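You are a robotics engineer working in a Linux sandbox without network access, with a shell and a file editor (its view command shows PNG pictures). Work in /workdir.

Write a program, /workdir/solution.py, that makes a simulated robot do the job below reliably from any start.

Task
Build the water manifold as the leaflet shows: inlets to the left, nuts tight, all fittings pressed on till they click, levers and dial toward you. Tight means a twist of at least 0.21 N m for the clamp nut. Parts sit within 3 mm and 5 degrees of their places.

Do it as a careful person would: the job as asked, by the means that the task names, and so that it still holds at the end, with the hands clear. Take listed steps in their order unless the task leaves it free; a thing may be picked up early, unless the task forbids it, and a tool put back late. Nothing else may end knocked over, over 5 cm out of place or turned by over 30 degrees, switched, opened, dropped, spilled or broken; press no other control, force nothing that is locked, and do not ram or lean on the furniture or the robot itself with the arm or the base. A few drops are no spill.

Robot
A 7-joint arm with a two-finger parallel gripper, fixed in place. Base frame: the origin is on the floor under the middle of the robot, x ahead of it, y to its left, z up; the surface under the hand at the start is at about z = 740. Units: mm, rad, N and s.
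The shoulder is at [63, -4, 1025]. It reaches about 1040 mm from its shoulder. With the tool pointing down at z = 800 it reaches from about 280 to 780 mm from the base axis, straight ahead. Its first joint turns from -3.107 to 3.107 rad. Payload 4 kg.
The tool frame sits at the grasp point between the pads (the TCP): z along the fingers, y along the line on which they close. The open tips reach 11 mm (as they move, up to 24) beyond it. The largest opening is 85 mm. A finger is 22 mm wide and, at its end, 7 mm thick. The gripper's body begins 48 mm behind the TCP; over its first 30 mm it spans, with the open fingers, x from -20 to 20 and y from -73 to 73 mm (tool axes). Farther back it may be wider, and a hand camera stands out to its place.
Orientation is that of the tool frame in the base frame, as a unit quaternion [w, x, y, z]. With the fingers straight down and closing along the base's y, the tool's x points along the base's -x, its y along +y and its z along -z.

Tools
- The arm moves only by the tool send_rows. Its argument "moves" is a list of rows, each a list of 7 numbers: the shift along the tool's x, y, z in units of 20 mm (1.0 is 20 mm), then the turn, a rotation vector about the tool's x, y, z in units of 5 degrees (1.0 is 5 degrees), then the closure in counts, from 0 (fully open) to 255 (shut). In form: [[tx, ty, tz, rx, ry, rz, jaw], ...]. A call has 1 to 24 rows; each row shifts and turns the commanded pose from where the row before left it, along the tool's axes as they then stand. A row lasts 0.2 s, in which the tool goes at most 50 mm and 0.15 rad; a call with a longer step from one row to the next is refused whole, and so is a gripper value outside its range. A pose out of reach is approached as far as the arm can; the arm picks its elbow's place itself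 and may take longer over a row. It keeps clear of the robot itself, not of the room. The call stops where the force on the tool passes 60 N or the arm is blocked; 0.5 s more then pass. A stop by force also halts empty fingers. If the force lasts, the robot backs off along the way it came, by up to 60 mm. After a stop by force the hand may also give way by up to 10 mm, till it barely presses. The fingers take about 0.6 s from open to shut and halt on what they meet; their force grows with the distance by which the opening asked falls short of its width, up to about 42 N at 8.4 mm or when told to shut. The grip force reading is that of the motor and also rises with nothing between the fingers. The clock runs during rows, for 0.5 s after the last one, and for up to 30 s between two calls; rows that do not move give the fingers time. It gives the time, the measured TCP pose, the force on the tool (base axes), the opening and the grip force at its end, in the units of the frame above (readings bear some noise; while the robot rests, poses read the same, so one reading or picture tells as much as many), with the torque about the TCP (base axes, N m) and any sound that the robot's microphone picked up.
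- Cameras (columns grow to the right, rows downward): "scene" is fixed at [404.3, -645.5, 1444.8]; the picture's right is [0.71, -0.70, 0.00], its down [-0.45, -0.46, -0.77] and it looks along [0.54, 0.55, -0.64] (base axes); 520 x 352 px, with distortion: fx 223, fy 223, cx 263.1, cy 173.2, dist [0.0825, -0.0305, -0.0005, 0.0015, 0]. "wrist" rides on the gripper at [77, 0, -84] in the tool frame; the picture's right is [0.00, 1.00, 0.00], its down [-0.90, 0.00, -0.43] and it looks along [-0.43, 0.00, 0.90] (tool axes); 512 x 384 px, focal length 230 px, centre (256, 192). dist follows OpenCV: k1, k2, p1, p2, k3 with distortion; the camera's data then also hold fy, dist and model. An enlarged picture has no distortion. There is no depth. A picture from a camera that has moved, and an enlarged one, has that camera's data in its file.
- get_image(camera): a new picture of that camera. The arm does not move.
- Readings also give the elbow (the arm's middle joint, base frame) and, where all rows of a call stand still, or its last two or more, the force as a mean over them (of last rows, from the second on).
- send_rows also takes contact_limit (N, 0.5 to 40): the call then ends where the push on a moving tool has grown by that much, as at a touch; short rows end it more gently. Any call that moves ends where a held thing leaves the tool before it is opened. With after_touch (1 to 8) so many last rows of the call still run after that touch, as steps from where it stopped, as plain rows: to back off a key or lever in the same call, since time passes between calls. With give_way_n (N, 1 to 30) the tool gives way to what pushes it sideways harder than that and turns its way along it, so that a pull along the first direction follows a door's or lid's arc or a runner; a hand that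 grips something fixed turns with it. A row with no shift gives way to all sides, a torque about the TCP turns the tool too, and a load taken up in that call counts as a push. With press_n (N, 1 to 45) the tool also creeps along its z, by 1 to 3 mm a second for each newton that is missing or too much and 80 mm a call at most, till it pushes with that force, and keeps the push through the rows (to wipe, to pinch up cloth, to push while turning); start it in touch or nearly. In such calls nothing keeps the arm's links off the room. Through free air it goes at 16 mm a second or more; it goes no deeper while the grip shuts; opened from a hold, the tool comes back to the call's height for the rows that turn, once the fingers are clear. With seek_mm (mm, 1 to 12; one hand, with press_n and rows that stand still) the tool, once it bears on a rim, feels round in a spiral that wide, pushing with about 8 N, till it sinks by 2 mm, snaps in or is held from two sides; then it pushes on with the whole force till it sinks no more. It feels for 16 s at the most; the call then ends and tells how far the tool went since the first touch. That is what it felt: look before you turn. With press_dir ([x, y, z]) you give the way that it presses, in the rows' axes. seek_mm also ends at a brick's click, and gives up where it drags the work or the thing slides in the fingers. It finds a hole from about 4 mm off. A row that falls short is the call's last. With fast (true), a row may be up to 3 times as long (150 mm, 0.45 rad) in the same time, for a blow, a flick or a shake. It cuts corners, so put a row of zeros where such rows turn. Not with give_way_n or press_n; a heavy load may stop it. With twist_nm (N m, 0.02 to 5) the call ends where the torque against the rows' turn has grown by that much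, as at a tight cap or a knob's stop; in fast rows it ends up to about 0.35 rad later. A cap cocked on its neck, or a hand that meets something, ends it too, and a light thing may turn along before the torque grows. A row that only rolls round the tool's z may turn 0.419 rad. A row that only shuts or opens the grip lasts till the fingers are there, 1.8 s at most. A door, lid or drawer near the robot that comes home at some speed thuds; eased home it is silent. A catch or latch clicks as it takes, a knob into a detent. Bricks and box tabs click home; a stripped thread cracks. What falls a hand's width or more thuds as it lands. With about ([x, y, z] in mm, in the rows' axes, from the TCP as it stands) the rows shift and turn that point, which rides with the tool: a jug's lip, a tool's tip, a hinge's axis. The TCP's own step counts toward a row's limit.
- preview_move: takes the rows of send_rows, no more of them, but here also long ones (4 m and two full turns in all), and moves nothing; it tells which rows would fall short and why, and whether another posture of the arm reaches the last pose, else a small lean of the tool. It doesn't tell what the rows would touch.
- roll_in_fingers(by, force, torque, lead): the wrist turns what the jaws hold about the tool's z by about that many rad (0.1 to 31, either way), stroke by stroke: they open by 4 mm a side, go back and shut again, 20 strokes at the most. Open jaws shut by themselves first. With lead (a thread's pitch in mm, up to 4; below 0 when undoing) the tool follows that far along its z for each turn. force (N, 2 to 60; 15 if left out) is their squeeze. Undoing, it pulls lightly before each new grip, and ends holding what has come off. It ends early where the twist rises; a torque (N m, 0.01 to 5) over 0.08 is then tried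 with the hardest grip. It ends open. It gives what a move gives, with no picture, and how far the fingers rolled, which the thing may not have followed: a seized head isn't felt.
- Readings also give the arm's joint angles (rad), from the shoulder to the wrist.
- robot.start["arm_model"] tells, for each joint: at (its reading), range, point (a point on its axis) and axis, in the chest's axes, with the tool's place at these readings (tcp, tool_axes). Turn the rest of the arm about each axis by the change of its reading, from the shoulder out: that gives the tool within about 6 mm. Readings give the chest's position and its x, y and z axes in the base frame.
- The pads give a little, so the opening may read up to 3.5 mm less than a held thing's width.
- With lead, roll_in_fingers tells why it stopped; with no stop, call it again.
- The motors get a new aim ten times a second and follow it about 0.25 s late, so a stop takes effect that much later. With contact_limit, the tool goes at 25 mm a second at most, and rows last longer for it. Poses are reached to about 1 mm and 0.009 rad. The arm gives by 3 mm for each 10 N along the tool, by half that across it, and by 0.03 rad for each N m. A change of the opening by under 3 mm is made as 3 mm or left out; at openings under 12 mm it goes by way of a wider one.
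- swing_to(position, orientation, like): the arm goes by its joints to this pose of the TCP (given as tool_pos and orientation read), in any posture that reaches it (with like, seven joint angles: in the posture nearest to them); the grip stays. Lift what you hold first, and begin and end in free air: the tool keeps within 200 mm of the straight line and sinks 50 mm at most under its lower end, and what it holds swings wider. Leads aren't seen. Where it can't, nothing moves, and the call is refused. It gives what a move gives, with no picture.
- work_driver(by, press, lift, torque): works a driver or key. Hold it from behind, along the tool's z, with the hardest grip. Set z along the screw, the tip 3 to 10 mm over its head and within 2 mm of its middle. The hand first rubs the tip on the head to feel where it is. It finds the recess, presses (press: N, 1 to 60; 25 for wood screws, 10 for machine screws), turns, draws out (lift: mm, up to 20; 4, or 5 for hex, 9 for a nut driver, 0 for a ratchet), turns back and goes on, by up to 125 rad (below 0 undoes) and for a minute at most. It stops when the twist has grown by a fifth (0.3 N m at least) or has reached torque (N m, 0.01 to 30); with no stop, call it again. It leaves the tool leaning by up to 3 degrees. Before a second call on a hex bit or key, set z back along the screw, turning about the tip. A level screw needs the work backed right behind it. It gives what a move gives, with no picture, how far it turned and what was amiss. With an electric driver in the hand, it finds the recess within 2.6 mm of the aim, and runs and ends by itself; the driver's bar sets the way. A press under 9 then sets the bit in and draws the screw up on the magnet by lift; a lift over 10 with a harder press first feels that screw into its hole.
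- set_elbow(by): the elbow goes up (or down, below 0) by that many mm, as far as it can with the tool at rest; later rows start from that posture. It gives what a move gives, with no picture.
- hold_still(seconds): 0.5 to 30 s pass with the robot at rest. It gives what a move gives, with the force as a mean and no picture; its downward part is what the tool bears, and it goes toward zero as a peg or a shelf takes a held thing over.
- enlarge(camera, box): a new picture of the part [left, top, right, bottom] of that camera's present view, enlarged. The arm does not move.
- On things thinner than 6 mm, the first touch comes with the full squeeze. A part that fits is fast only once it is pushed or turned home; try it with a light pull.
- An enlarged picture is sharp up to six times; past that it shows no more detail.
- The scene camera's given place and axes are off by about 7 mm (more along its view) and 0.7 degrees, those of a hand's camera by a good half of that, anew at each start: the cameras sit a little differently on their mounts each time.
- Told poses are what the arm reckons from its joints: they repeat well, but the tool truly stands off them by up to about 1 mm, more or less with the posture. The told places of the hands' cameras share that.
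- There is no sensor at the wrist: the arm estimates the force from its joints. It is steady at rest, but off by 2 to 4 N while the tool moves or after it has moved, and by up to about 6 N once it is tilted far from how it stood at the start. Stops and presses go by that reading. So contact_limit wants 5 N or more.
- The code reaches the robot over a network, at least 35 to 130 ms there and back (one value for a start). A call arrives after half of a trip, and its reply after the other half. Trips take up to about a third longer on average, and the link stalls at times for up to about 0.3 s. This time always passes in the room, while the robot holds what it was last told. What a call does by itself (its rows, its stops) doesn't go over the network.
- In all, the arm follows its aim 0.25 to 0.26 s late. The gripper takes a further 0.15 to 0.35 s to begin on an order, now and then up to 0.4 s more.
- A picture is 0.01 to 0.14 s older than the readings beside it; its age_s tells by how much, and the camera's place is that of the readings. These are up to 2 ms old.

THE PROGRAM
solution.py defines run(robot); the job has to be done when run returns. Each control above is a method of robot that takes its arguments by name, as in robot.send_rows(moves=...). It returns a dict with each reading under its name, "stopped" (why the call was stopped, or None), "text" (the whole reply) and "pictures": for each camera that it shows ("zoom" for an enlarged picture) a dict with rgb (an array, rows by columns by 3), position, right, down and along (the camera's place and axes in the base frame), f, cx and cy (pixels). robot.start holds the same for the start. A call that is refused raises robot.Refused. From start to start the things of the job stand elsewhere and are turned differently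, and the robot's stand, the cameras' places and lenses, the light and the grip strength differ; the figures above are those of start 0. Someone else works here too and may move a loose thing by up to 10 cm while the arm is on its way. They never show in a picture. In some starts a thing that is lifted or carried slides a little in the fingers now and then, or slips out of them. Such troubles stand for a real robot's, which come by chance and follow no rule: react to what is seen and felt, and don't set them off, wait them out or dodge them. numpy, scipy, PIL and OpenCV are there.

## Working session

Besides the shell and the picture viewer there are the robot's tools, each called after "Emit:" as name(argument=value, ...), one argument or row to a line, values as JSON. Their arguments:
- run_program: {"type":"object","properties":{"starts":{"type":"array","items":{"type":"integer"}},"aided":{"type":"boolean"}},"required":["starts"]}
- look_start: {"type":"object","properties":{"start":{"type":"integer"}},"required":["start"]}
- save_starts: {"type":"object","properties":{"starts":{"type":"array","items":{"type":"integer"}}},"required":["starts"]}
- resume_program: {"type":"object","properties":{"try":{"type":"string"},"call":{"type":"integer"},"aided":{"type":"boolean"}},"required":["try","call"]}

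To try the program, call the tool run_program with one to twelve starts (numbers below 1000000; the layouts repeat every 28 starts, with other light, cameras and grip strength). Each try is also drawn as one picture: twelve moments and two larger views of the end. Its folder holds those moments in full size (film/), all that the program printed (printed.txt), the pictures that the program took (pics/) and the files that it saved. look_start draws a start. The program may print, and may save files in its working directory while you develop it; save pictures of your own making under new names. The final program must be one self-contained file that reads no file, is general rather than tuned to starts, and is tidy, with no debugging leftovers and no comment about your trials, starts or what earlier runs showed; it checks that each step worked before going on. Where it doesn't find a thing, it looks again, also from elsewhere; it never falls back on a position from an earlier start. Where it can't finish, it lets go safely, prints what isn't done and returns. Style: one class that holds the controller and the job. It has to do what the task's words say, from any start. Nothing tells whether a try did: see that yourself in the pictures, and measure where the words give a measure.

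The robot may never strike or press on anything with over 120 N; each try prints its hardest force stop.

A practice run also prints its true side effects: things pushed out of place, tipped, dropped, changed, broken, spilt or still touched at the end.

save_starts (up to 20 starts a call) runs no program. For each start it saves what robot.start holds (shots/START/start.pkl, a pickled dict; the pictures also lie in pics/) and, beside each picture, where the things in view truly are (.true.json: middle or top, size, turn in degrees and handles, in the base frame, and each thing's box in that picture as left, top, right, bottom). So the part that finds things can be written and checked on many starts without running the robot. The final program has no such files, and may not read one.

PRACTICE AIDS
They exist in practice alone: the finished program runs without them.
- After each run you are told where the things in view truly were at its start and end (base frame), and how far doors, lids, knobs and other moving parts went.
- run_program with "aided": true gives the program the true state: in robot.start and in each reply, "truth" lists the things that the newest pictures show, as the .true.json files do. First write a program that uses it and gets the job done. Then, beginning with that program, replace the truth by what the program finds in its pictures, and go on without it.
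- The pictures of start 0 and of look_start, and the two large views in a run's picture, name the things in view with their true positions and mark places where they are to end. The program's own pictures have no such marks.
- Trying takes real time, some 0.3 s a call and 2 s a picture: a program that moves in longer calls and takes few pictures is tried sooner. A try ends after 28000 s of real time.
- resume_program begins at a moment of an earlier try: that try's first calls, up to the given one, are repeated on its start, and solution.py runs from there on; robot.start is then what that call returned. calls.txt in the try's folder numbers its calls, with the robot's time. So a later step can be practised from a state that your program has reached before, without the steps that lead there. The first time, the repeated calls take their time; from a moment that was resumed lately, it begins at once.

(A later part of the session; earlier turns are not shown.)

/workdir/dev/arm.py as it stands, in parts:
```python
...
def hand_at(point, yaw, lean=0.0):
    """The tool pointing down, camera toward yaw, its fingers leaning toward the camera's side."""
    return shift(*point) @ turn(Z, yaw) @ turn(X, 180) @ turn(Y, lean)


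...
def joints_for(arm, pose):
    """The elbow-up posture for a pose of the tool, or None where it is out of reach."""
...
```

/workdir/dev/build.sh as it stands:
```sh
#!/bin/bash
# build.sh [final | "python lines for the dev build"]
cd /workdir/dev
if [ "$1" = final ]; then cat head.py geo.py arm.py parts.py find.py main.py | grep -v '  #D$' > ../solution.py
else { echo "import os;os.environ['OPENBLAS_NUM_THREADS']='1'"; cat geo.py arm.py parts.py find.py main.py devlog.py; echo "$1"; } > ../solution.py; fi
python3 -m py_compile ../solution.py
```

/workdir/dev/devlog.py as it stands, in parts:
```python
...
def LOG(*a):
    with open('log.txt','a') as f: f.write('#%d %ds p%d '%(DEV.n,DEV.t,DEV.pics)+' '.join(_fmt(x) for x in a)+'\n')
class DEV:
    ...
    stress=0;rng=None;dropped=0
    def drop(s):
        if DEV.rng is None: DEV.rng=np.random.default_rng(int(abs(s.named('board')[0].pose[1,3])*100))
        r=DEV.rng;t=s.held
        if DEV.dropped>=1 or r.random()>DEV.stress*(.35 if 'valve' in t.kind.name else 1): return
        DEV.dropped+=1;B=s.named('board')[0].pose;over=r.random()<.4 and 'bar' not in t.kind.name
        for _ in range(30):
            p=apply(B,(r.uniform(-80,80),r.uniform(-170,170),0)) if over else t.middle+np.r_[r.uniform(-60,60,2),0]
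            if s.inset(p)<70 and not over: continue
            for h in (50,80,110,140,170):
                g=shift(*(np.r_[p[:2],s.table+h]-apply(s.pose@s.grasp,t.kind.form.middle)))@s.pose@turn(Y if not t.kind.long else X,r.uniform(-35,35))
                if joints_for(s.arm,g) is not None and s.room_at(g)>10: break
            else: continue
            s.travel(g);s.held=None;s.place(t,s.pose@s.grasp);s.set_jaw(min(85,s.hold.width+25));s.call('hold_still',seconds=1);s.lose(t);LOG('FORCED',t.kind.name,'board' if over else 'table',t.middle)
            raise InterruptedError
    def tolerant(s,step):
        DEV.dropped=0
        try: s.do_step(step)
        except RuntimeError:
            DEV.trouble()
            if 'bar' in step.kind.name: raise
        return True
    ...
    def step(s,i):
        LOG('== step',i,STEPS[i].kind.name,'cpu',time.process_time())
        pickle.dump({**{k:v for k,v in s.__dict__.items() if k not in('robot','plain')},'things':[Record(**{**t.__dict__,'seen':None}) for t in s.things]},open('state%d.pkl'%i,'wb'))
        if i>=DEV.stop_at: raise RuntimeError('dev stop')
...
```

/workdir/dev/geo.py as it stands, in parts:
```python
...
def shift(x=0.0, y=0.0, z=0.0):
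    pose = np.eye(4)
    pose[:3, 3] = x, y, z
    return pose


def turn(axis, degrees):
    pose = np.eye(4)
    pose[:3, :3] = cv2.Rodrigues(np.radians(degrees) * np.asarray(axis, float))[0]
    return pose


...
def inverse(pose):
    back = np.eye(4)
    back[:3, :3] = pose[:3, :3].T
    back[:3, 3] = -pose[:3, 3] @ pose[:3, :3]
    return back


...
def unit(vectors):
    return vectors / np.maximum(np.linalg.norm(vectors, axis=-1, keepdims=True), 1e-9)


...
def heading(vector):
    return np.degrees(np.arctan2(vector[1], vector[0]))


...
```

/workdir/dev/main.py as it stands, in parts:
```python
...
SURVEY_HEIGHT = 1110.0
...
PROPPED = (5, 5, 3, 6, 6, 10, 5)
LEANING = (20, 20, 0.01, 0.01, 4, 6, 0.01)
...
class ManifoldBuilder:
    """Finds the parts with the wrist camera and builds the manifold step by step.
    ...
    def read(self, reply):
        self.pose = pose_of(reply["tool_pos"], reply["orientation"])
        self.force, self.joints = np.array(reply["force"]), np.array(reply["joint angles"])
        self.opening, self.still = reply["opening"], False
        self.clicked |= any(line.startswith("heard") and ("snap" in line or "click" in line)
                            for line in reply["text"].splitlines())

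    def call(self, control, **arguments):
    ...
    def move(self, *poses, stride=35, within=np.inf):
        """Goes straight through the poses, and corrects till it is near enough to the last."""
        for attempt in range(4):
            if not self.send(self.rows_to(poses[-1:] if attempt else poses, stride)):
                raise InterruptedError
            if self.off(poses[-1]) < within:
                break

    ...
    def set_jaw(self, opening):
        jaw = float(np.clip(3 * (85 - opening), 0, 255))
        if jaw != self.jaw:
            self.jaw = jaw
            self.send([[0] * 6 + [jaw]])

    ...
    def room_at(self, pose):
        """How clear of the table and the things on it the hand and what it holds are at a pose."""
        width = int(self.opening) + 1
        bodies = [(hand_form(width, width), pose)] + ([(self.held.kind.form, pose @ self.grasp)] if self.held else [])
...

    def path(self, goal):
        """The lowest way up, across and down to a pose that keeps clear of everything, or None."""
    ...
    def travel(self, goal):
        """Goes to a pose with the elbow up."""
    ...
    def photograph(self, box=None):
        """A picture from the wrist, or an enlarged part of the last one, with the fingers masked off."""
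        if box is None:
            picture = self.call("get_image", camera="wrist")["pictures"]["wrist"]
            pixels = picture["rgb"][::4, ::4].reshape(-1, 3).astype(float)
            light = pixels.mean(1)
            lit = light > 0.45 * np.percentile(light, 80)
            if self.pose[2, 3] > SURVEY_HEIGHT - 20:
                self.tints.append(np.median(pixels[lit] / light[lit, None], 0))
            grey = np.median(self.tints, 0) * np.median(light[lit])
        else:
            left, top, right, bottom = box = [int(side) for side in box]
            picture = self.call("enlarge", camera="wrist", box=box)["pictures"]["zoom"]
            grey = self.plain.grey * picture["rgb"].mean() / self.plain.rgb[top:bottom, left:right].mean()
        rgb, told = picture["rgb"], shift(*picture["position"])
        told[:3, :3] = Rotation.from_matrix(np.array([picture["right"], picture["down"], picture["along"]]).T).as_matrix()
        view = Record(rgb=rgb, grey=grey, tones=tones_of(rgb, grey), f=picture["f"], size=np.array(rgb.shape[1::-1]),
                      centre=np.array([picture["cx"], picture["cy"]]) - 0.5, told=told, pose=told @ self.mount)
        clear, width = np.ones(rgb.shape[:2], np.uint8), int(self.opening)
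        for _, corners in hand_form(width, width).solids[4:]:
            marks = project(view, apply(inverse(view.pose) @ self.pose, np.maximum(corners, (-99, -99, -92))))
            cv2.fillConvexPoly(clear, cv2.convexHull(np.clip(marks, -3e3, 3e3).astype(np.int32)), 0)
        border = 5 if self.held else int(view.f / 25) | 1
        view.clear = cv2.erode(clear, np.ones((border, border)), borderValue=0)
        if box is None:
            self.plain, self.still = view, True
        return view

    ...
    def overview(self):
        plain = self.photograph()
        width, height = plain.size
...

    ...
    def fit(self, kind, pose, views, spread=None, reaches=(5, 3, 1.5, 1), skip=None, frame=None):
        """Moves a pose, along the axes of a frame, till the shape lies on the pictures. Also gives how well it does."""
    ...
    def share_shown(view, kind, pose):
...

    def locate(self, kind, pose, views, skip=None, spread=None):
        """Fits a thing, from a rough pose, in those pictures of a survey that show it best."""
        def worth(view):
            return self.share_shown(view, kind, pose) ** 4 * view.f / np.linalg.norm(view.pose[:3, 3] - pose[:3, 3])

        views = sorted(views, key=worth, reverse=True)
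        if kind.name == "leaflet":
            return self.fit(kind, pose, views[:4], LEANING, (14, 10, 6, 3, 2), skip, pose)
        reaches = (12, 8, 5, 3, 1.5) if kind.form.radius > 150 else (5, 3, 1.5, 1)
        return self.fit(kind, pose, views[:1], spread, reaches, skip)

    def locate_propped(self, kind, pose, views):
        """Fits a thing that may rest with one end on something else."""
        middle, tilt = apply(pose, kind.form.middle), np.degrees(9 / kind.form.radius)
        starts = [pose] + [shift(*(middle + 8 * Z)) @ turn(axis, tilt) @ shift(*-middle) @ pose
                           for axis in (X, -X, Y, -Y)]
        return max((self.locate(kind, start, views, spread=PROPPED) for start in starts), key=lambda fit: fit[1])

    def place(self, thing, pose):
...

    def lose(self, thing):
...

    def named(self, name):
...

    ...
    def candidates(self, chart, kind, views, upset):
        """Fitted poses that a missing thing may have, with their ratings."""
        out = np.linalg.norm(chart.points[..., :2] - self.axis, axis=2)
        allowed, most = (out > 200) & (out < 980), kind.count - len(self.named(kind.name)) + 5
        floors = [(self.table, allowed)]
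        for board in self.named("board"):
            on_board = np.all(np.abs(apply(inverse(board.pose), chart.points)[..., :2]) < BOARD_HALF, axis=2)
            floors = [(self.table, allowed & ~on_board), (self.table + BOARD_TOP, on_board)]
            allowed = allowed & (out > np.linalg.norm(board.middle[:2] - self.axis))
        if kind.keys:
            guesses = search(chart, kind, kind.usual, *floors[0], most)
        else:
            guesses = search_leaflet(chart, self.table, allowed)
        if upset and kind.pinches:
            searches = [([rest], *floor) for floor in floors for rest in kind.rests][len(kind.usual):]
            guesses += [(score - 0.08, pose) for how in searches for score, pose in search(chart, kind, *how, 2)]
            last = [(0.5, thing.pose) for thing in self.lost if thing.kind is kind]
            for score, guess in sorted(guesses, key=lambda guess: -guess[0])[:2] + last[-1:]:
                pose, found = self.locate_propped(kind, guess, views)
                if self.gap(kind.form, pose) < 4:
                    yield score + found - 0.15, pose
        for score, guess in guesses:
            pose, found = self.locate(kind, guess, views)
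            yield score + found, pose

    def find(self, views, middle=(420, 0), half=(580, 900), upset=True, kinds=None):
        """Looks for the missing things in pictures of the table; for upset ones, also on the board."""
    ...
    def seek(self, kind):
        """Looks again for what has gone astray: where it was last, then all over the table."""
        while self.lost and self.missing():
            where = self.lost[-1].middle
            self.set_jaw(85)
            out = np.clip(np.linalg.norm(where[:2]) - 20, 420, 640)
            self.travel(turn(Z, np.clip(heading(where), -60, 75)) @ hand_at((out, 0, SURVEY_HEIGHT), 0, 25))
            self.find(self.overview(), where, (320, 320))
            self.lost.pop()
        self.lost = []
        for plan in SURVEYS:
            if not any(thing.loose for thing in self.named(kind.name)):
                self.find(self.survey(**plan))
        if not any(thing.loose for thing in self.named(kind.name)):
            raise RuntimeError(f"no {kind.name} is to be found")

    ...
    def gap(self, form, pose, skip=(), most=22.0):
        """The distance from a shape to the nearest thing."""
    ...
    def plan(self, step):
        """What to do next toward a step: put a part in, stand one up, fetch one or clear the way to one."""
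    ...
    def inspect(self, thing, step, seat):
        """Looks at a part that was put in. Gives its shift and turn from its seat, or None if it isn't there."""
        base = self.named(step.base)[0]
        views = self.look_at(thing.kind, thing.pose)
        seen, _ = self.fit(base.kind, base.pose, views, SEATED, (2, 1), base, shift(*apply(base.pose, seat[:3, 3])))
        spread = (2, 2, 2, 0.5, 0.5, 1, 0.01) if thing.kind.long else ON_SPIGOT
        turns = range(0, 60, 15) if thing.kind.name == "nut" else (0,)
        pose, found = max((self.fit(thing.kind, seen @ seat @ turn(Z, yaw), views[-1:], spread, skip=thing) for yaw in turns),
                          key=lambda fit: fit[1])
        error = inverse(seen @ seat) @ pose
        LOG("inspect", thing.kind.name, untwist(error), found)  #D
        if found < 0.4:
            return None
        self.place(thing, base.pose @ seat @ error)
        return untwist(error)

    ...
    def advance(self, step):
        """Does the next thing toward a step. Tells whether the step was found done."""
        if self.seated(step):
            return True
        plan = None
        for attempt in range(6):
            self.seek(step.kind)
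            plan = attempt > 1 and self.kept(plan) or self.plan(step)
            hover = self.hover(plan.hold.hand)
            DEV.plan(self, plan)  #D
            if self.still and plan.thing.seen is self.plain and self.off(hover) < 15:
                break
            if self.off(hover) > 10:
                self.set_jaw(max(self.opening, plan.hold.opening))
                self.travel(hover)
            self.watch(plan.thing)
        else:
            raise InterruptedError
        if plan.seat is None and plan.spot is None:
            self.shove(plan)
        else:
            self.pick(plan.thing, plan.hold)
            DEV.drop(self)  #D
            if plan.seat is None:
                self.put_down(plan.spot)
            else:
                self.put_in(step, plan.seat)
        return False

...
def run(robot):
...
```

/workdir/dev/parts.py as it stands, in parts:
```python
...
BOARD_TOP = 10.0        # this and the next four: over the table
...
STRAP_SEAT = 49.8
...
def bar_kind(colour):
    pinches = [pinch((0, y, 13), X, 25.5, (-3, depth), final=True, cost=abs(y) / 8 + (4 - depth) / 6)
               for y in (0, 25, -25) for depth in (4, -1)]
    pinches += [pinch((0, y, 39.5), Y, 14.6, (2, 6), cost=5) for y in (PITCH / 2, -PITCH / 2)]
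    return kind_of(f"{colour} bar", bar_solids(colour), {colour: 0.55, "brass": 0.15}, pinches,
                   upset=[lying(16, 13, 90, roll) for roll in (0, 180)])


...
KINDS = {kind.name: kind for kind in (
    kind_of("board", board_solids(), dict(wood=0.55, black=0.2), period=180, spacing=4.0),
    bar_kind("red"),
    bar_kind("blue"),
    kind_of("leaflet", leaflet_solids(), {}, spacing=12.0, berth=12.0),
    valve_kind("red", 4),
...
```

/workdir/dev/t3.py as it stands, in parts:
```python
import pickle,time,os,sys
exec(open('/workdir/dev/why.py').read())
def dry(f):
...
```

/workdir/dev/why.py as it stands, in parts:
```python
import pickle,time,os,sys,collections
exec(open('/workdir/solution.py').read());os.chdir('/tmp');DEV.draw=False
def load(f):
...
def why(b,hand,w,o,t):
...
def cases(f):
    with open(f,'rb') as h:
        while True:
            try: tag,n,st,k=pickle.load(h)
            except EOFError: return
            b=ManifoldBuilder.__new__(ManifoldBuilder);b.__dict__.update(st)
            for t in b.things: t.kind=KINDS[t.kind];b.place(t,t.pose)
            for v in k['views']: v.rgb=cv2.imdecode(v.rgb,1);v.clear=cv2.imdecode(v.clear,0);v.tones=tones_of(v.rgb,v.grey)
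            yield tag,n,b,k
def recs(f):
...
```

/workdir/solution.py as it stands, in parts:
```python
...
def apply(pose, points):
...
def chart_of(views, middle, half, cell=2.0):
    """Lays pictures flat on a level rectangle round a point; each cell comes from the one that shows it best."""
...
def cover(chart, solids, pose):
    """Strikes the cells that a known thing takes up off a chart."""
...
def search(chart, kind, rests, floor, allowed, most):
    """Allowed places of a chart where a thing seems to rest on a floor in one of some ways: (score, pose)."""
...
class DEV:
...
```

View /tmp/a.png

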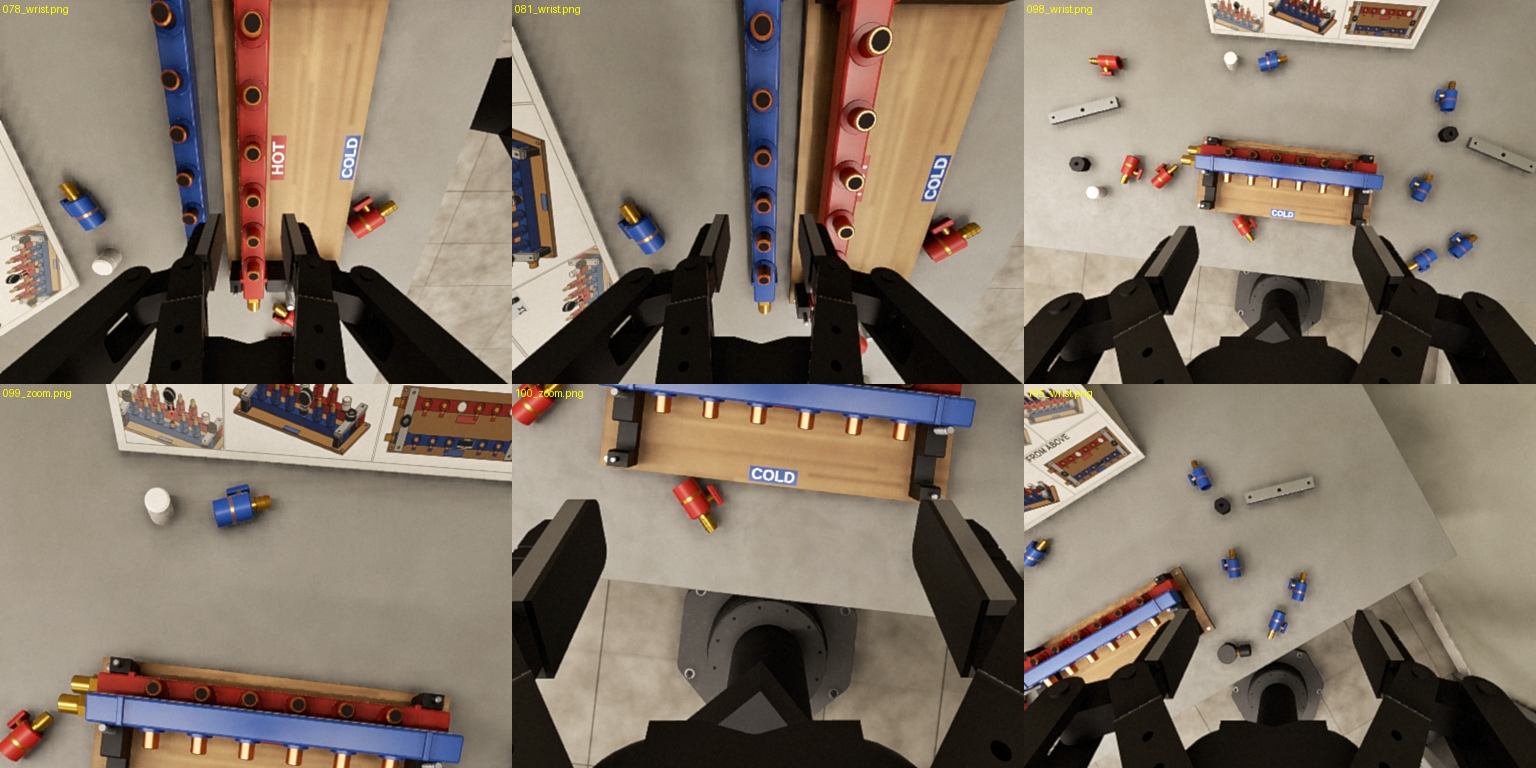

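```bash
cd /workdir; cat > /tmp/s3.py <<'E'
import glob,collections,numpy as np
S=collections.defaultdict(list);N=collections.Counter();D=collections.Counter()
for d in sorted(glob.glob('/workdir/runs/02[679]_start*')+glob.glob('/workdir/runs/032_*')):
    try: L=open(d+'/log.txt').read().splitlines()
    except Exception: continue
    key=None
    for l in L:
        if ' plan ' in l:
            name=l.split(' plan ')[1].split(' [')[0].split()[-1];w=l.split(' w ')[1].split()[0]
            mode='mount' if 'mount' in l else 'up' if ' up)' in l else 'lying'
        if ' pick ' in l and 'TROUBLE' not in l:
            op=float(l.split(' [')[0].split()[-1]);key=(name,mode,round(op/4)*4);N[key]+=1
        if ' DROP ' in l: D[key]+=1
        if ' grasp ' in l:
            v=np.array(l[l.index('[')+1:l.index(']')].split(),float)
            if abs(v[2])>2.8 or abs(v[4])>7: S[key].append('%.0f/%.0f'%(v[2],v[4]))
for k in sorted(N): print(k,'n',N[k],'drops',D[k],'slides(z/tilt)',len(S[k]),' '.join(S[k][:22]))
E
python3 /tmp/s3.py; grep -h -B1 -A1 "left the tool" runs/032_start62/printed.txt | head -3; cat > /tmp/s4.py <<'E'
exec(open('/workdir/dev/why.py').read())
R=list(recs('/workdir/runs/032_start62/rec.pkl'))
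for i in (73,74,75): print(i,R[i][0],len(R[i][1].get('moves',[])),R[i][2]['text'][:420].replace('\n',' | '))
E
timeout 60 python3 /tmp/s4.py
```

```text
('bar', 'lying', 16) n 2 drops 0 slides(z/tilt) 2 -0/-8 5/4
('bar', 'mount', 24) n 78 drops 4 slides(z/tilt) 6 15/1 3/-5 4/0 13/-2 4/2 5/-2
('bar', 'mount', 28) n 10 drops 0 slides(z/tilt) 0 
('cap', 'lying', 24) n 1 drops 0 slides(z/tilt) 0 
('cap', 'mount', 0) n 1 drops 0 slides(z/tilt) 0 
('cap', 'mount', 24) n 72 drops 2 slides(z/tilt) 0 
('cap', 'up', 0) n 1 drops 0 slides(z/tilt) 0 
('cap', 'up', 24) n 18 drops 0 slides(z/tilt) 7 -4/-7 8/-6 -7/-19 -1/-13 -4/-7 12/7 5/-0
('gauge', 'lying', 0) n 1 drops 0 slides(z/tilt) 0 
('gauge', 'lying', 40) n 12 drops 0 slides(z/tilt) 0 
('gauge', 'mount', 16) n 28 drops 0 slides(z/tilt) 1 3/3
('gauge', 'mount', 20) n 5 drops 0 slides(z/tilt) 0 
('gauge', 'up', 0) n 2 drops 0 slides(z/tilt) 0 
('gauge', 'up', 24) n 7 drops 0 slides(z/tilt) 0 
('gauge', 'up', 40) n 29 drops 1 slides(z/tilt) 3 4/-2 -4/2 3/-2
('nut', 'mount', 0) n 2 drops 0 slides(z/tilt) 0 
('nut', 'mount', 32) n 76 drops 0 slides(z/tilt) 0 
('nut', 'up', 32) n 15 drops 0 slides(z/tilt) 0 
('strap', 'mount', 0) n 1 drops 0 slides(z/tilt) 0 
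('strap', 'mount', 20) n 18 drops 0 slides(z/tilt) 0 
('strap', 'mount', 24) n 61 drops 1 slides(z/tilt) 3 3/-0 3/-0 3/0
('strap', 'up', 20) n 4 drops 0 slides(z/tilt) 1 4/4
('strap', 'up', 24) n 21 drops 1 slides(z/tilt) 0 
('valve', 'lying', 12) n 21 drops 2 slides(z/tilt) 0 
('valve', 'lying', 16) n 2 drops 0 slides(z/tilt) 0 
('valve', 'lying', 24) n 79 drops 8 slides(z/tilt) 5 17/-39 4/2 3/2 -0/-46 -4/-6
('valve', 'lying', 56) n 71 drops 2 slides(z/tilt) 12 1/9 2/11 1/13 1/10 1/11 0/8 1/7 0/10 1/8 6/-2 1/-10 0/8
('valve', 'lying', 60) n 18 drops 1 slides(z/tilt) 1 0/8
('valve', 'mount', 12) n 320 drops 0 slides(z/tilt) 1 8/2
('valve', 'up', 12) n 335 drops 22 slides(z/tilt) 3 -3/0 -3/-0 -5/1
('valve', 'up', 16) n 5 drops 0 slides(z/tilt) 0 
('valve', 'up', 24) n 3 drops 0 slides(z/tilt) 0 
73 send_rows 1 t: 134.2 | tool_pos: [443.5, 499.5, 773.0] | orientation: [-0.004, 0.923, -0.384, 0.0] | force: [0.4, 1.0, 1.5] | mean force: [0.06, 0.7, 1.46] | ft_torque: [-0.27, -0.18, 0.11] | opening: 26.0 | finger_force: 49.9 | joint angles: [0.998, 1.021, 0.192, 1.101, -0.195, 1.03, -1.583] | elbow: [258.9, 298.9, 1243.9] | joints allow a turn about the tool's z of: [1.745, -5.236] | chest position: [-0.1, -0.1, 1025.0] | chest axes: [[1.0, 0.0, 0.0]
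74 send_rows 4 t: 135.6 | tool_pos: [444.1, 499.5, 797.5] | orientation: [-0.004, 0.923, -0.384, 0.0] | force: [-0.5, 0.1, -2.6] | ft_torque: [0.03, -0.05, -0.13] | opening: 26.0 | finger_force: 49.4 | joint angles: [0.998, 0.99, 0.197, 1.084, -0.19, 1.079, -1.587] | elbow: [254.7, 292.9, 1254.8] | joints allow a turn about the tool's z of: [1.745, -5.236] | chest position: [-0.1, -0.1, 1025.0] | chest axes: [[1.0, 0.0, 0.0], [0.0, 1.0, 0.0], [0.0, 0.0,
75 send_rows 12 t: 138.2 | tool_pos: [341.1, 410.8, 877.0] | orientation: [-0.004, 0.924, -0.383, -0.002] | force: [0.2, -1.1, 1.7] | ft_torque: [0.21, 0.23, 0.14] | opening: 0.0 | finger_force: 36.3 | joint angles: [1.098, 0.609, 0.209, 1.593, -0.154, 0.948, -1.623] | elbow: [175.0, 212.9, 1368.8] | joints allow a turn about the tool's z of: [2.094, -5.585] | chest position: [-0.0, 0.0, 1025.0] | chest axes: [[1.0, 0.0, -0.0001], [0.0, 1.0, -0.0001], [0
```

```bash
cd /workdir; cat > /tmp/p4.py <<'E'
import sys;sys.path.insert(0,'dev');from ed import *
sub('main.py',[('''        turns = range(0, 60, 15) if thing.kind.name == "nut" else (0,)
''','''        turns = (0,) if thing.kind.long or thing.kind.name == "cap" else (0, 10, -10, 20, -20, 30, -30, 45, -45)
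''')])
sub('parts.py',[('''cost=abs(y) / 8 + (4 - depth) / 6)
               for y in (0, 25, -25) for depth in (4, -1)]''','''cost=abs(y) / 8 + (9 - depth) / 6)
               for y in (0, 25, -25) for depth in (9, 4, -1)]''')])
E
python3 /tmp/p4.py
cat > dev/rp3.py <<'E'
# rp3.py RUNDIR : replays a run and dumps state + views at each find(upset) / inspect call to /tmp/cases/<run>.pkl (read with cases())
import pickle,sys,os
run_dir=os.path.abspath(sys.argv[1])
exec(open(run_dir+'/solution.py').read());os.makedirs('/tmp/cases',exist_ok=True);w='/tmp/rp%d'%os.getpid();os.makedirs(w);os.chdir(w);DEV.draw=False
h=open(run_dir+'/rec.pkl','rb')
class Fake:
    class Refused(Exception): pass
    start=pickle.load(h)
    def __getattr__(s,name):
        def f(**a):
            c,args,r=pickle.load(h);assert c==name,(c,name,DEV.n)
            for p in r['pictures'].values(): p['rgb']=cv2.imdecode(p['rgb'],1)
            return r
        return f
out=open('/tmp/cases/%s.pkl'%os.path.basename(run_dir),'wb')
def snap(s,tag,**k):
    st={a:v for a,v in s.__dict__.items() if a not in('robot','plain')}
    def slim(v): return Record(**{**v.__dict__,'tones':None,'rgb':cv2.imencode('.png',v.rgb)[1],'clear':cv2.imencode('.png',v.clear)[1]})
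    st['things']=[Record(kind=t.kind.name,pose=t.pose,loose=t.loose) for t in s.things];st['held']=None
    st['lost']=[Record(kind=t.kind.name,pose=t.pose,loose=t.loose) for t in s.lost]
    k['views']=[slim(v) for v in k['views']];pickle.dump((tag,DEV.n,st,k),out);out.flush()
fd=ManifoldBuilder.find
def f2(s,views,*a,**k):
    if k.get('upset',True): snap(s,'find',views=views,args=a)
    return fd(s,views,*a,**k)
ManifoldBuilder.find=f2
try: run(Fake())
except (EOFError,AssertionError) as e: print('ended',repr(e))
os.system('rm -rf '+w)
E
sed -i 's/for t in b.things: t.kind=KINDS\[t.kind\];b.place(t,t.pose)/for t in b.things+b.lost: t.kind=KINDS[t.kind];b.place(t,t.pose)/' dev/why.py
timeout 300 python3 dev/rp3.py runs/032_start62 | tail -1; dev/build.sh
cat > /tmp/b5.py <<'E'
exec(open('/workdir/dev/why.py').read())
np.set_printoptions(precision=1,suppress=True,linewidth=200)
for tag,n,b,k in cases('/tmp/cases/032_start62.pkl'):
    views=k['views'];mid,half=k['args'] or ((420,0),(580,900));kind=KINDS['blue bar']
    chart=chart_of(views,(*mid[:2],b.table+BOARD_TOP),half)
    for t in b.things: cover(chart,t.kind.form.solids[t.kind.name=='board':],t.pose)
    for fl in (0,10,47):
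        for r in kind.rests:
            for s,g in search(chart,kind,[r],b.table+fl,chart.source>=0,1):
                t0=time.time();p,f=b.locate_propped(kind,g,views)
                print(n,fl,'%.2f'%s,apply(g,kind.form.middle),'->',apply(p,kind.form.middle),p[:3,2],p[:3,1],'%.2f gap %.1f %.1fs'%(f,b.gap(kind.form,p),time.time()-t0))
    if n>110: break
E
timeout 500 python3 /tmp/b5.py
```

```text
troubles 2 calls 137 t 223 cpu 35 wall 35
82 0 0.27 [354.6 465.4 762.3] -> [354.8 465.9 771.1] [0.1 0.  1. ] [-0.7  0.7  0. ] 0.20 gap -11.4 0.3s
82 0 0.30 [361.3 472.2 755.8] -> [362.1 471.7 763.5] [ 0.7  0.7 -0.1] [-0.7  0.7  0. ] 0.60 gap -11.4 0.2s
82 0 0.29 [343.9 455.4 755.8] -> [348.2 456.  763.8] [-0.7 -0.7 -0. ] [-0.7  0.7  0. ] 0.42 gap -11.2 0.3s
82 10 0.28 [354.6 465.4 772.3] -> [353.1 467.3 772.2] [0. 0. 1.] [-0.7  0.7 -0. ] 0.20 gap -11.4 0.3s
82 10 0.31 [361.3 468.2 765.8] -> [363.4 470.5 774.4] [ 0.7  0.7 -0.1] [-0.7  0.7 -0. ] 0.68 gap -12.3 0.2s
82 10 0.31 [347.8 454.7 765.8] -> [350.4 453.7 766.6] [-0.7 -0.7 -0. ] [-0.7  0.7  0. ] 0.38 gap -10.8 0.2s
82 47 0.27 [362.6 453.4 809.3] -> [363.7 454.7 809.9] [0.  0.1 1. ] [-0.7  0.7 -0. ] 0.31 gap -4.5 0.4s
82 47 0.29 [369.3 460.2 802.8] -> [369.2 461.6 802.3] [ 0.7  0.7 -0.1] [-0.7  0.7 -0. ] 0.67 gap -4.0 0.3s
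82 47 0.28 [355.8 442.7 802.8] -> [357.6 445.7 802.6] [-0.7 -0.7  0. ] [-0.7  0.7  0. ] 0.61 gap -2.4 0.3s
107 0 0.21 [370.8 437.2 762.3] -> [368.7 439.9 770.8] [-0.1 -0.1  1. ] [-0.7  0.7  0. ] 0.17 gap -11.1 0.4s
107 0 0.30 [377.6 443.9 755.8] -> [378.8 446.6 764.5] [0.7 0.7 0. ] [-0.7  0.7  0.1] 0.40 gap -11.7 0.2s
107 0 0.30 [364.1 430.4 755.8] -> [362.9 434.9 764.4] [-0.7 -0.7 -0.1] [-0.7  0.7  0. ] 0.37 gap -11.5 0.3s
107 10 0.21 [374.8 437.2 772.3] -> [376.  437.3 780.6] [0.2 0.1 1. ] [-0.7  0.7  0. ] 0.21 gap -11.9 0.3s
107 10 0.29 [381.6 443.9 765.8] -> [382.2 443.8 773.5] [ 0.7  0.7 -0. ] [-0.7  0.7  0. ] 0.44 gap -12.2 0.2s
107 10 0.29 [368.1 430.4 765.8] -> [370.5 429.4 776.5] [-0.7 -0.7  0. ] [-0.7  0.7  0.2] 0.31 gap -11.1 0.3s
107 47 0.24 [397.6 435.9 802.8] -> [400.6 432.7 811.6] [0.7 0.7 0. ] [-0.7  0.7  0.1] 0.43 gap -6.1 0.3s
107 47 0.25 [384.1 418.4 802.8] -> [388.9 415.7 809.6] [-0.7 -0.7 -0.1] [-0.7  0.7 -0.1] 0.52 gap -6.8 0.3s
135 0 0.25 [381.6 455.9 755.8] -> [381.8 452.9 762.9] [0.7 0.7 0. ] [-0.7  0.7 -0.1] 0.61 gap -12.3 0.2s
135 0 0.25 [364.1 438.4 755.8] -> [364.3 441.8 763.5] [-0.7 -0.7 -0.1] [-0.7  0.7 -0. ] 0.38 gap -11.7 0.2s
135 10 0.24 [374.8 445.2 772.3] -> [376.6 445.9 772. ] [0.  0.1 1. ] [-0.7  0.7 -0. ] 0.22 gap -12.0 0.3s
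135 10 0.25 [381.6 451.9 765.8] -> [381.9 453.5 774.6] [ 0.7  0.7 -0.1] [-0.7  0.7  0. ] 0.59 gap -12.1 0.2s
135 10 0.25 [368.1 434.4 765.8] -> [365.7 440.9 775.1] [-0.7 -0.7  0. ] [-0.7  0.7  0.1] 0.33 gap -12.2 0.3s
135 47 0.20 [389.6 439.9 802.8] -> [391.5 438.8 801.5] [ 0.7  0.7 -0. ] [-0.7  0.7 -0.1] 0.58 gap -4.8 0.3s
135 47 0.20 [376.1 422.4 802.8] -> [378.7 422.5 811.6] [-0.7 -0.7  0. ] [-0.7  0.7  0.1] 0.36 gap -4.0 0.3s
```

```bash
cd /workdir; cat > /tmp/p5.py <<'E'
import sys;sys.path.insert(0,'dev');from ed import *
sub('main.py',[('DEV.drop(self)  #D','DEV.drop(self, step, plan)  #D'),
('''    def locate(self, kind, pose, views, skip=None, spread=None):
        """Fits a thing, from a rough pose, in those pictures of a survey that show it best."""
        def worth(view):
            return self.share_shown(view, kind, pose) ** 4 * view.f / np.linalg.norm(view.pose[:3, 3] - pose[:3, 3])

        views = sorted(views, key=worth, reverse=True)
        if kind.name == "leaflet":
            return self.fit(kind, pose, views[:4], LEANING, (14, 10, 6, 3, 2), skip, pose)
        reaches = (12, 8, 5, 3, 1.5) if kind.form.radius > 150 else (5, 3, 1.5, 1)
        return self.fit(kind, pose, views[:1], spread, reaches, skip)
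''','''    def ranked(self, views, kind, pose):
        """Pictures in the order of how well they show a thing."""
        def worth(view):
            return self.share_shown(view, kind, pose) ** 4 * view.f / np.linalg.norm(view.pose[:3, 3] - pose[:3, 3])

        return sorted(views, key=worth, reverse=True)

    def locate(self, kind, pose, views, skip=None):
        """Fits a thing, from a rough pose, in those pictures of a survey that show it best."""
        views = self.ranked(views, kind, pose)
        if kind.name == "leaflet":
            return self.fit(kind, pose, views[:4], LEANING, (14, 10, 6, 3, 2), skip, pose)
        return self.fit(kind, pose, views[:1], None, (12, 8, 5, 3, 1.5) if kind.form.radius > 150 else (5, 3, 1.5, 1), skip)
'''),
('''        return max((self.locate(kind, start, views, spread=PROPPED) for start in starts), key=lambda fit: fit[1])
''','''        sides = {}
        for view in self.ranked(views, kind, pose):
            sides.setdefault(tuple(view.pose[:3, 3].round()), view)
        views, reaches = list(sides.values())[:3], (12, 8, 5, 3, 1.5) if kind.long else (7, 4, 2, 1.5)
        return max((self.fit(kind, start, views, PROPPED, reaches) for start in starts), key=lambda fit: fit[1])
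'''),
('''(self.table + BOARD_TOP, on_board)]''','''(self.table + BOARD_TOP, on_board),
                      (self.table + STRAP_SEAT - 2, on_board)]'''),
('''            where = self.lost[-1].middle
            self.set_jaw(85)
            out = np.clip(np.linalg.norm(where[:2]) - 20, 420, 640)
            self.travel(turn(Z, np.clip(heading(where), -60, 75)) @ hand_at((out, 0, SURVEY_HEIGHT), 0, 25))
            self.find(self.overview(), where, (320, 320))
            self.lost.pop()
''','''            where, sought, views = self.lost[-1].middle, self.lost[-1].kind, []
            self.set_jaw(85)
            out = np.clip(np.linalg.norm(where[:2]) - 20, 420, 640)
            for nearer, aside, lower in ((0, 0, 0), (90, 70, 70), (-20, -70, 70)):
                if len(self.named(sought.name)) < sought.count:
                    spot = (out - nearer, aside, SURVEY_HEIGHT - lower)
                    self.travel(turn(Z, np.clip(heading(where), -60, 75)) @ hand_at(spot, 0, 25))
                    views += self.overview()
                    self.find(views, where, (320, 320))
            self.lost.pop()
''')])
cut('devlog.py','    def drop(s):','    def tolerant','''    kinds=('bar',);span=(-60,90)
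    def drop(s,step,plan):
        if DEV.rng is None: DEV.rng=np.random.default_rng(int(abs(s.named('board')[0].pose[1,3])*1000))
        r=DEV.rng;t=s.held
        if DEV.dropped>=1 or plan.seat is None or not any(k in t.kind.name for k in DEV.kinds) or r.random()>DEV.stress: return
        DEV.dropped+=1;B=s.named('board')[0].pose;hand=s.named(step.base)[0].pose@plan.seat@inverse(s.grasp)
        side=unit((s.pose[:3,3]-hand[:3,3])*(1,1,0));goal=shift(0,0,s.table+(137 if 'bar' in t.kind.name else 150)-hand[2,3])@hand
        at=r.uniform(*DEV.span);goal=shift(*((at+35)*side))@goal@turn(Z,r.uniform(-4,4))
        for h in range(0,100,20):
            g=shift(0,0,h)@goal
            if joints_for(s.arm,g) is not None and s.room_at(g)>12 and s.room_at(shift(*(-70*side))@g)>12: break
        else: return
        s.travel(g);s.held=None;s.jaw=3*(85-s.hold.width-5.);s.move(shift(*(-70*side))@g,stride=25)
        s.call('hold_still',seconds=1);s.place(t,s.pose@s.grasp);s.lose(t);LOG('FORCED',t.kind.name,at,apply(inverse(B),t.middle))
        raise InterruptedError
''')
E
python3 /tmp/p5.py; dev/build.sh "DEV.stress=1;DEV.kinds=('blue bar',);DEV.span=(10,100);DEV.stop_at=2"
```

```text
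(no output)
```

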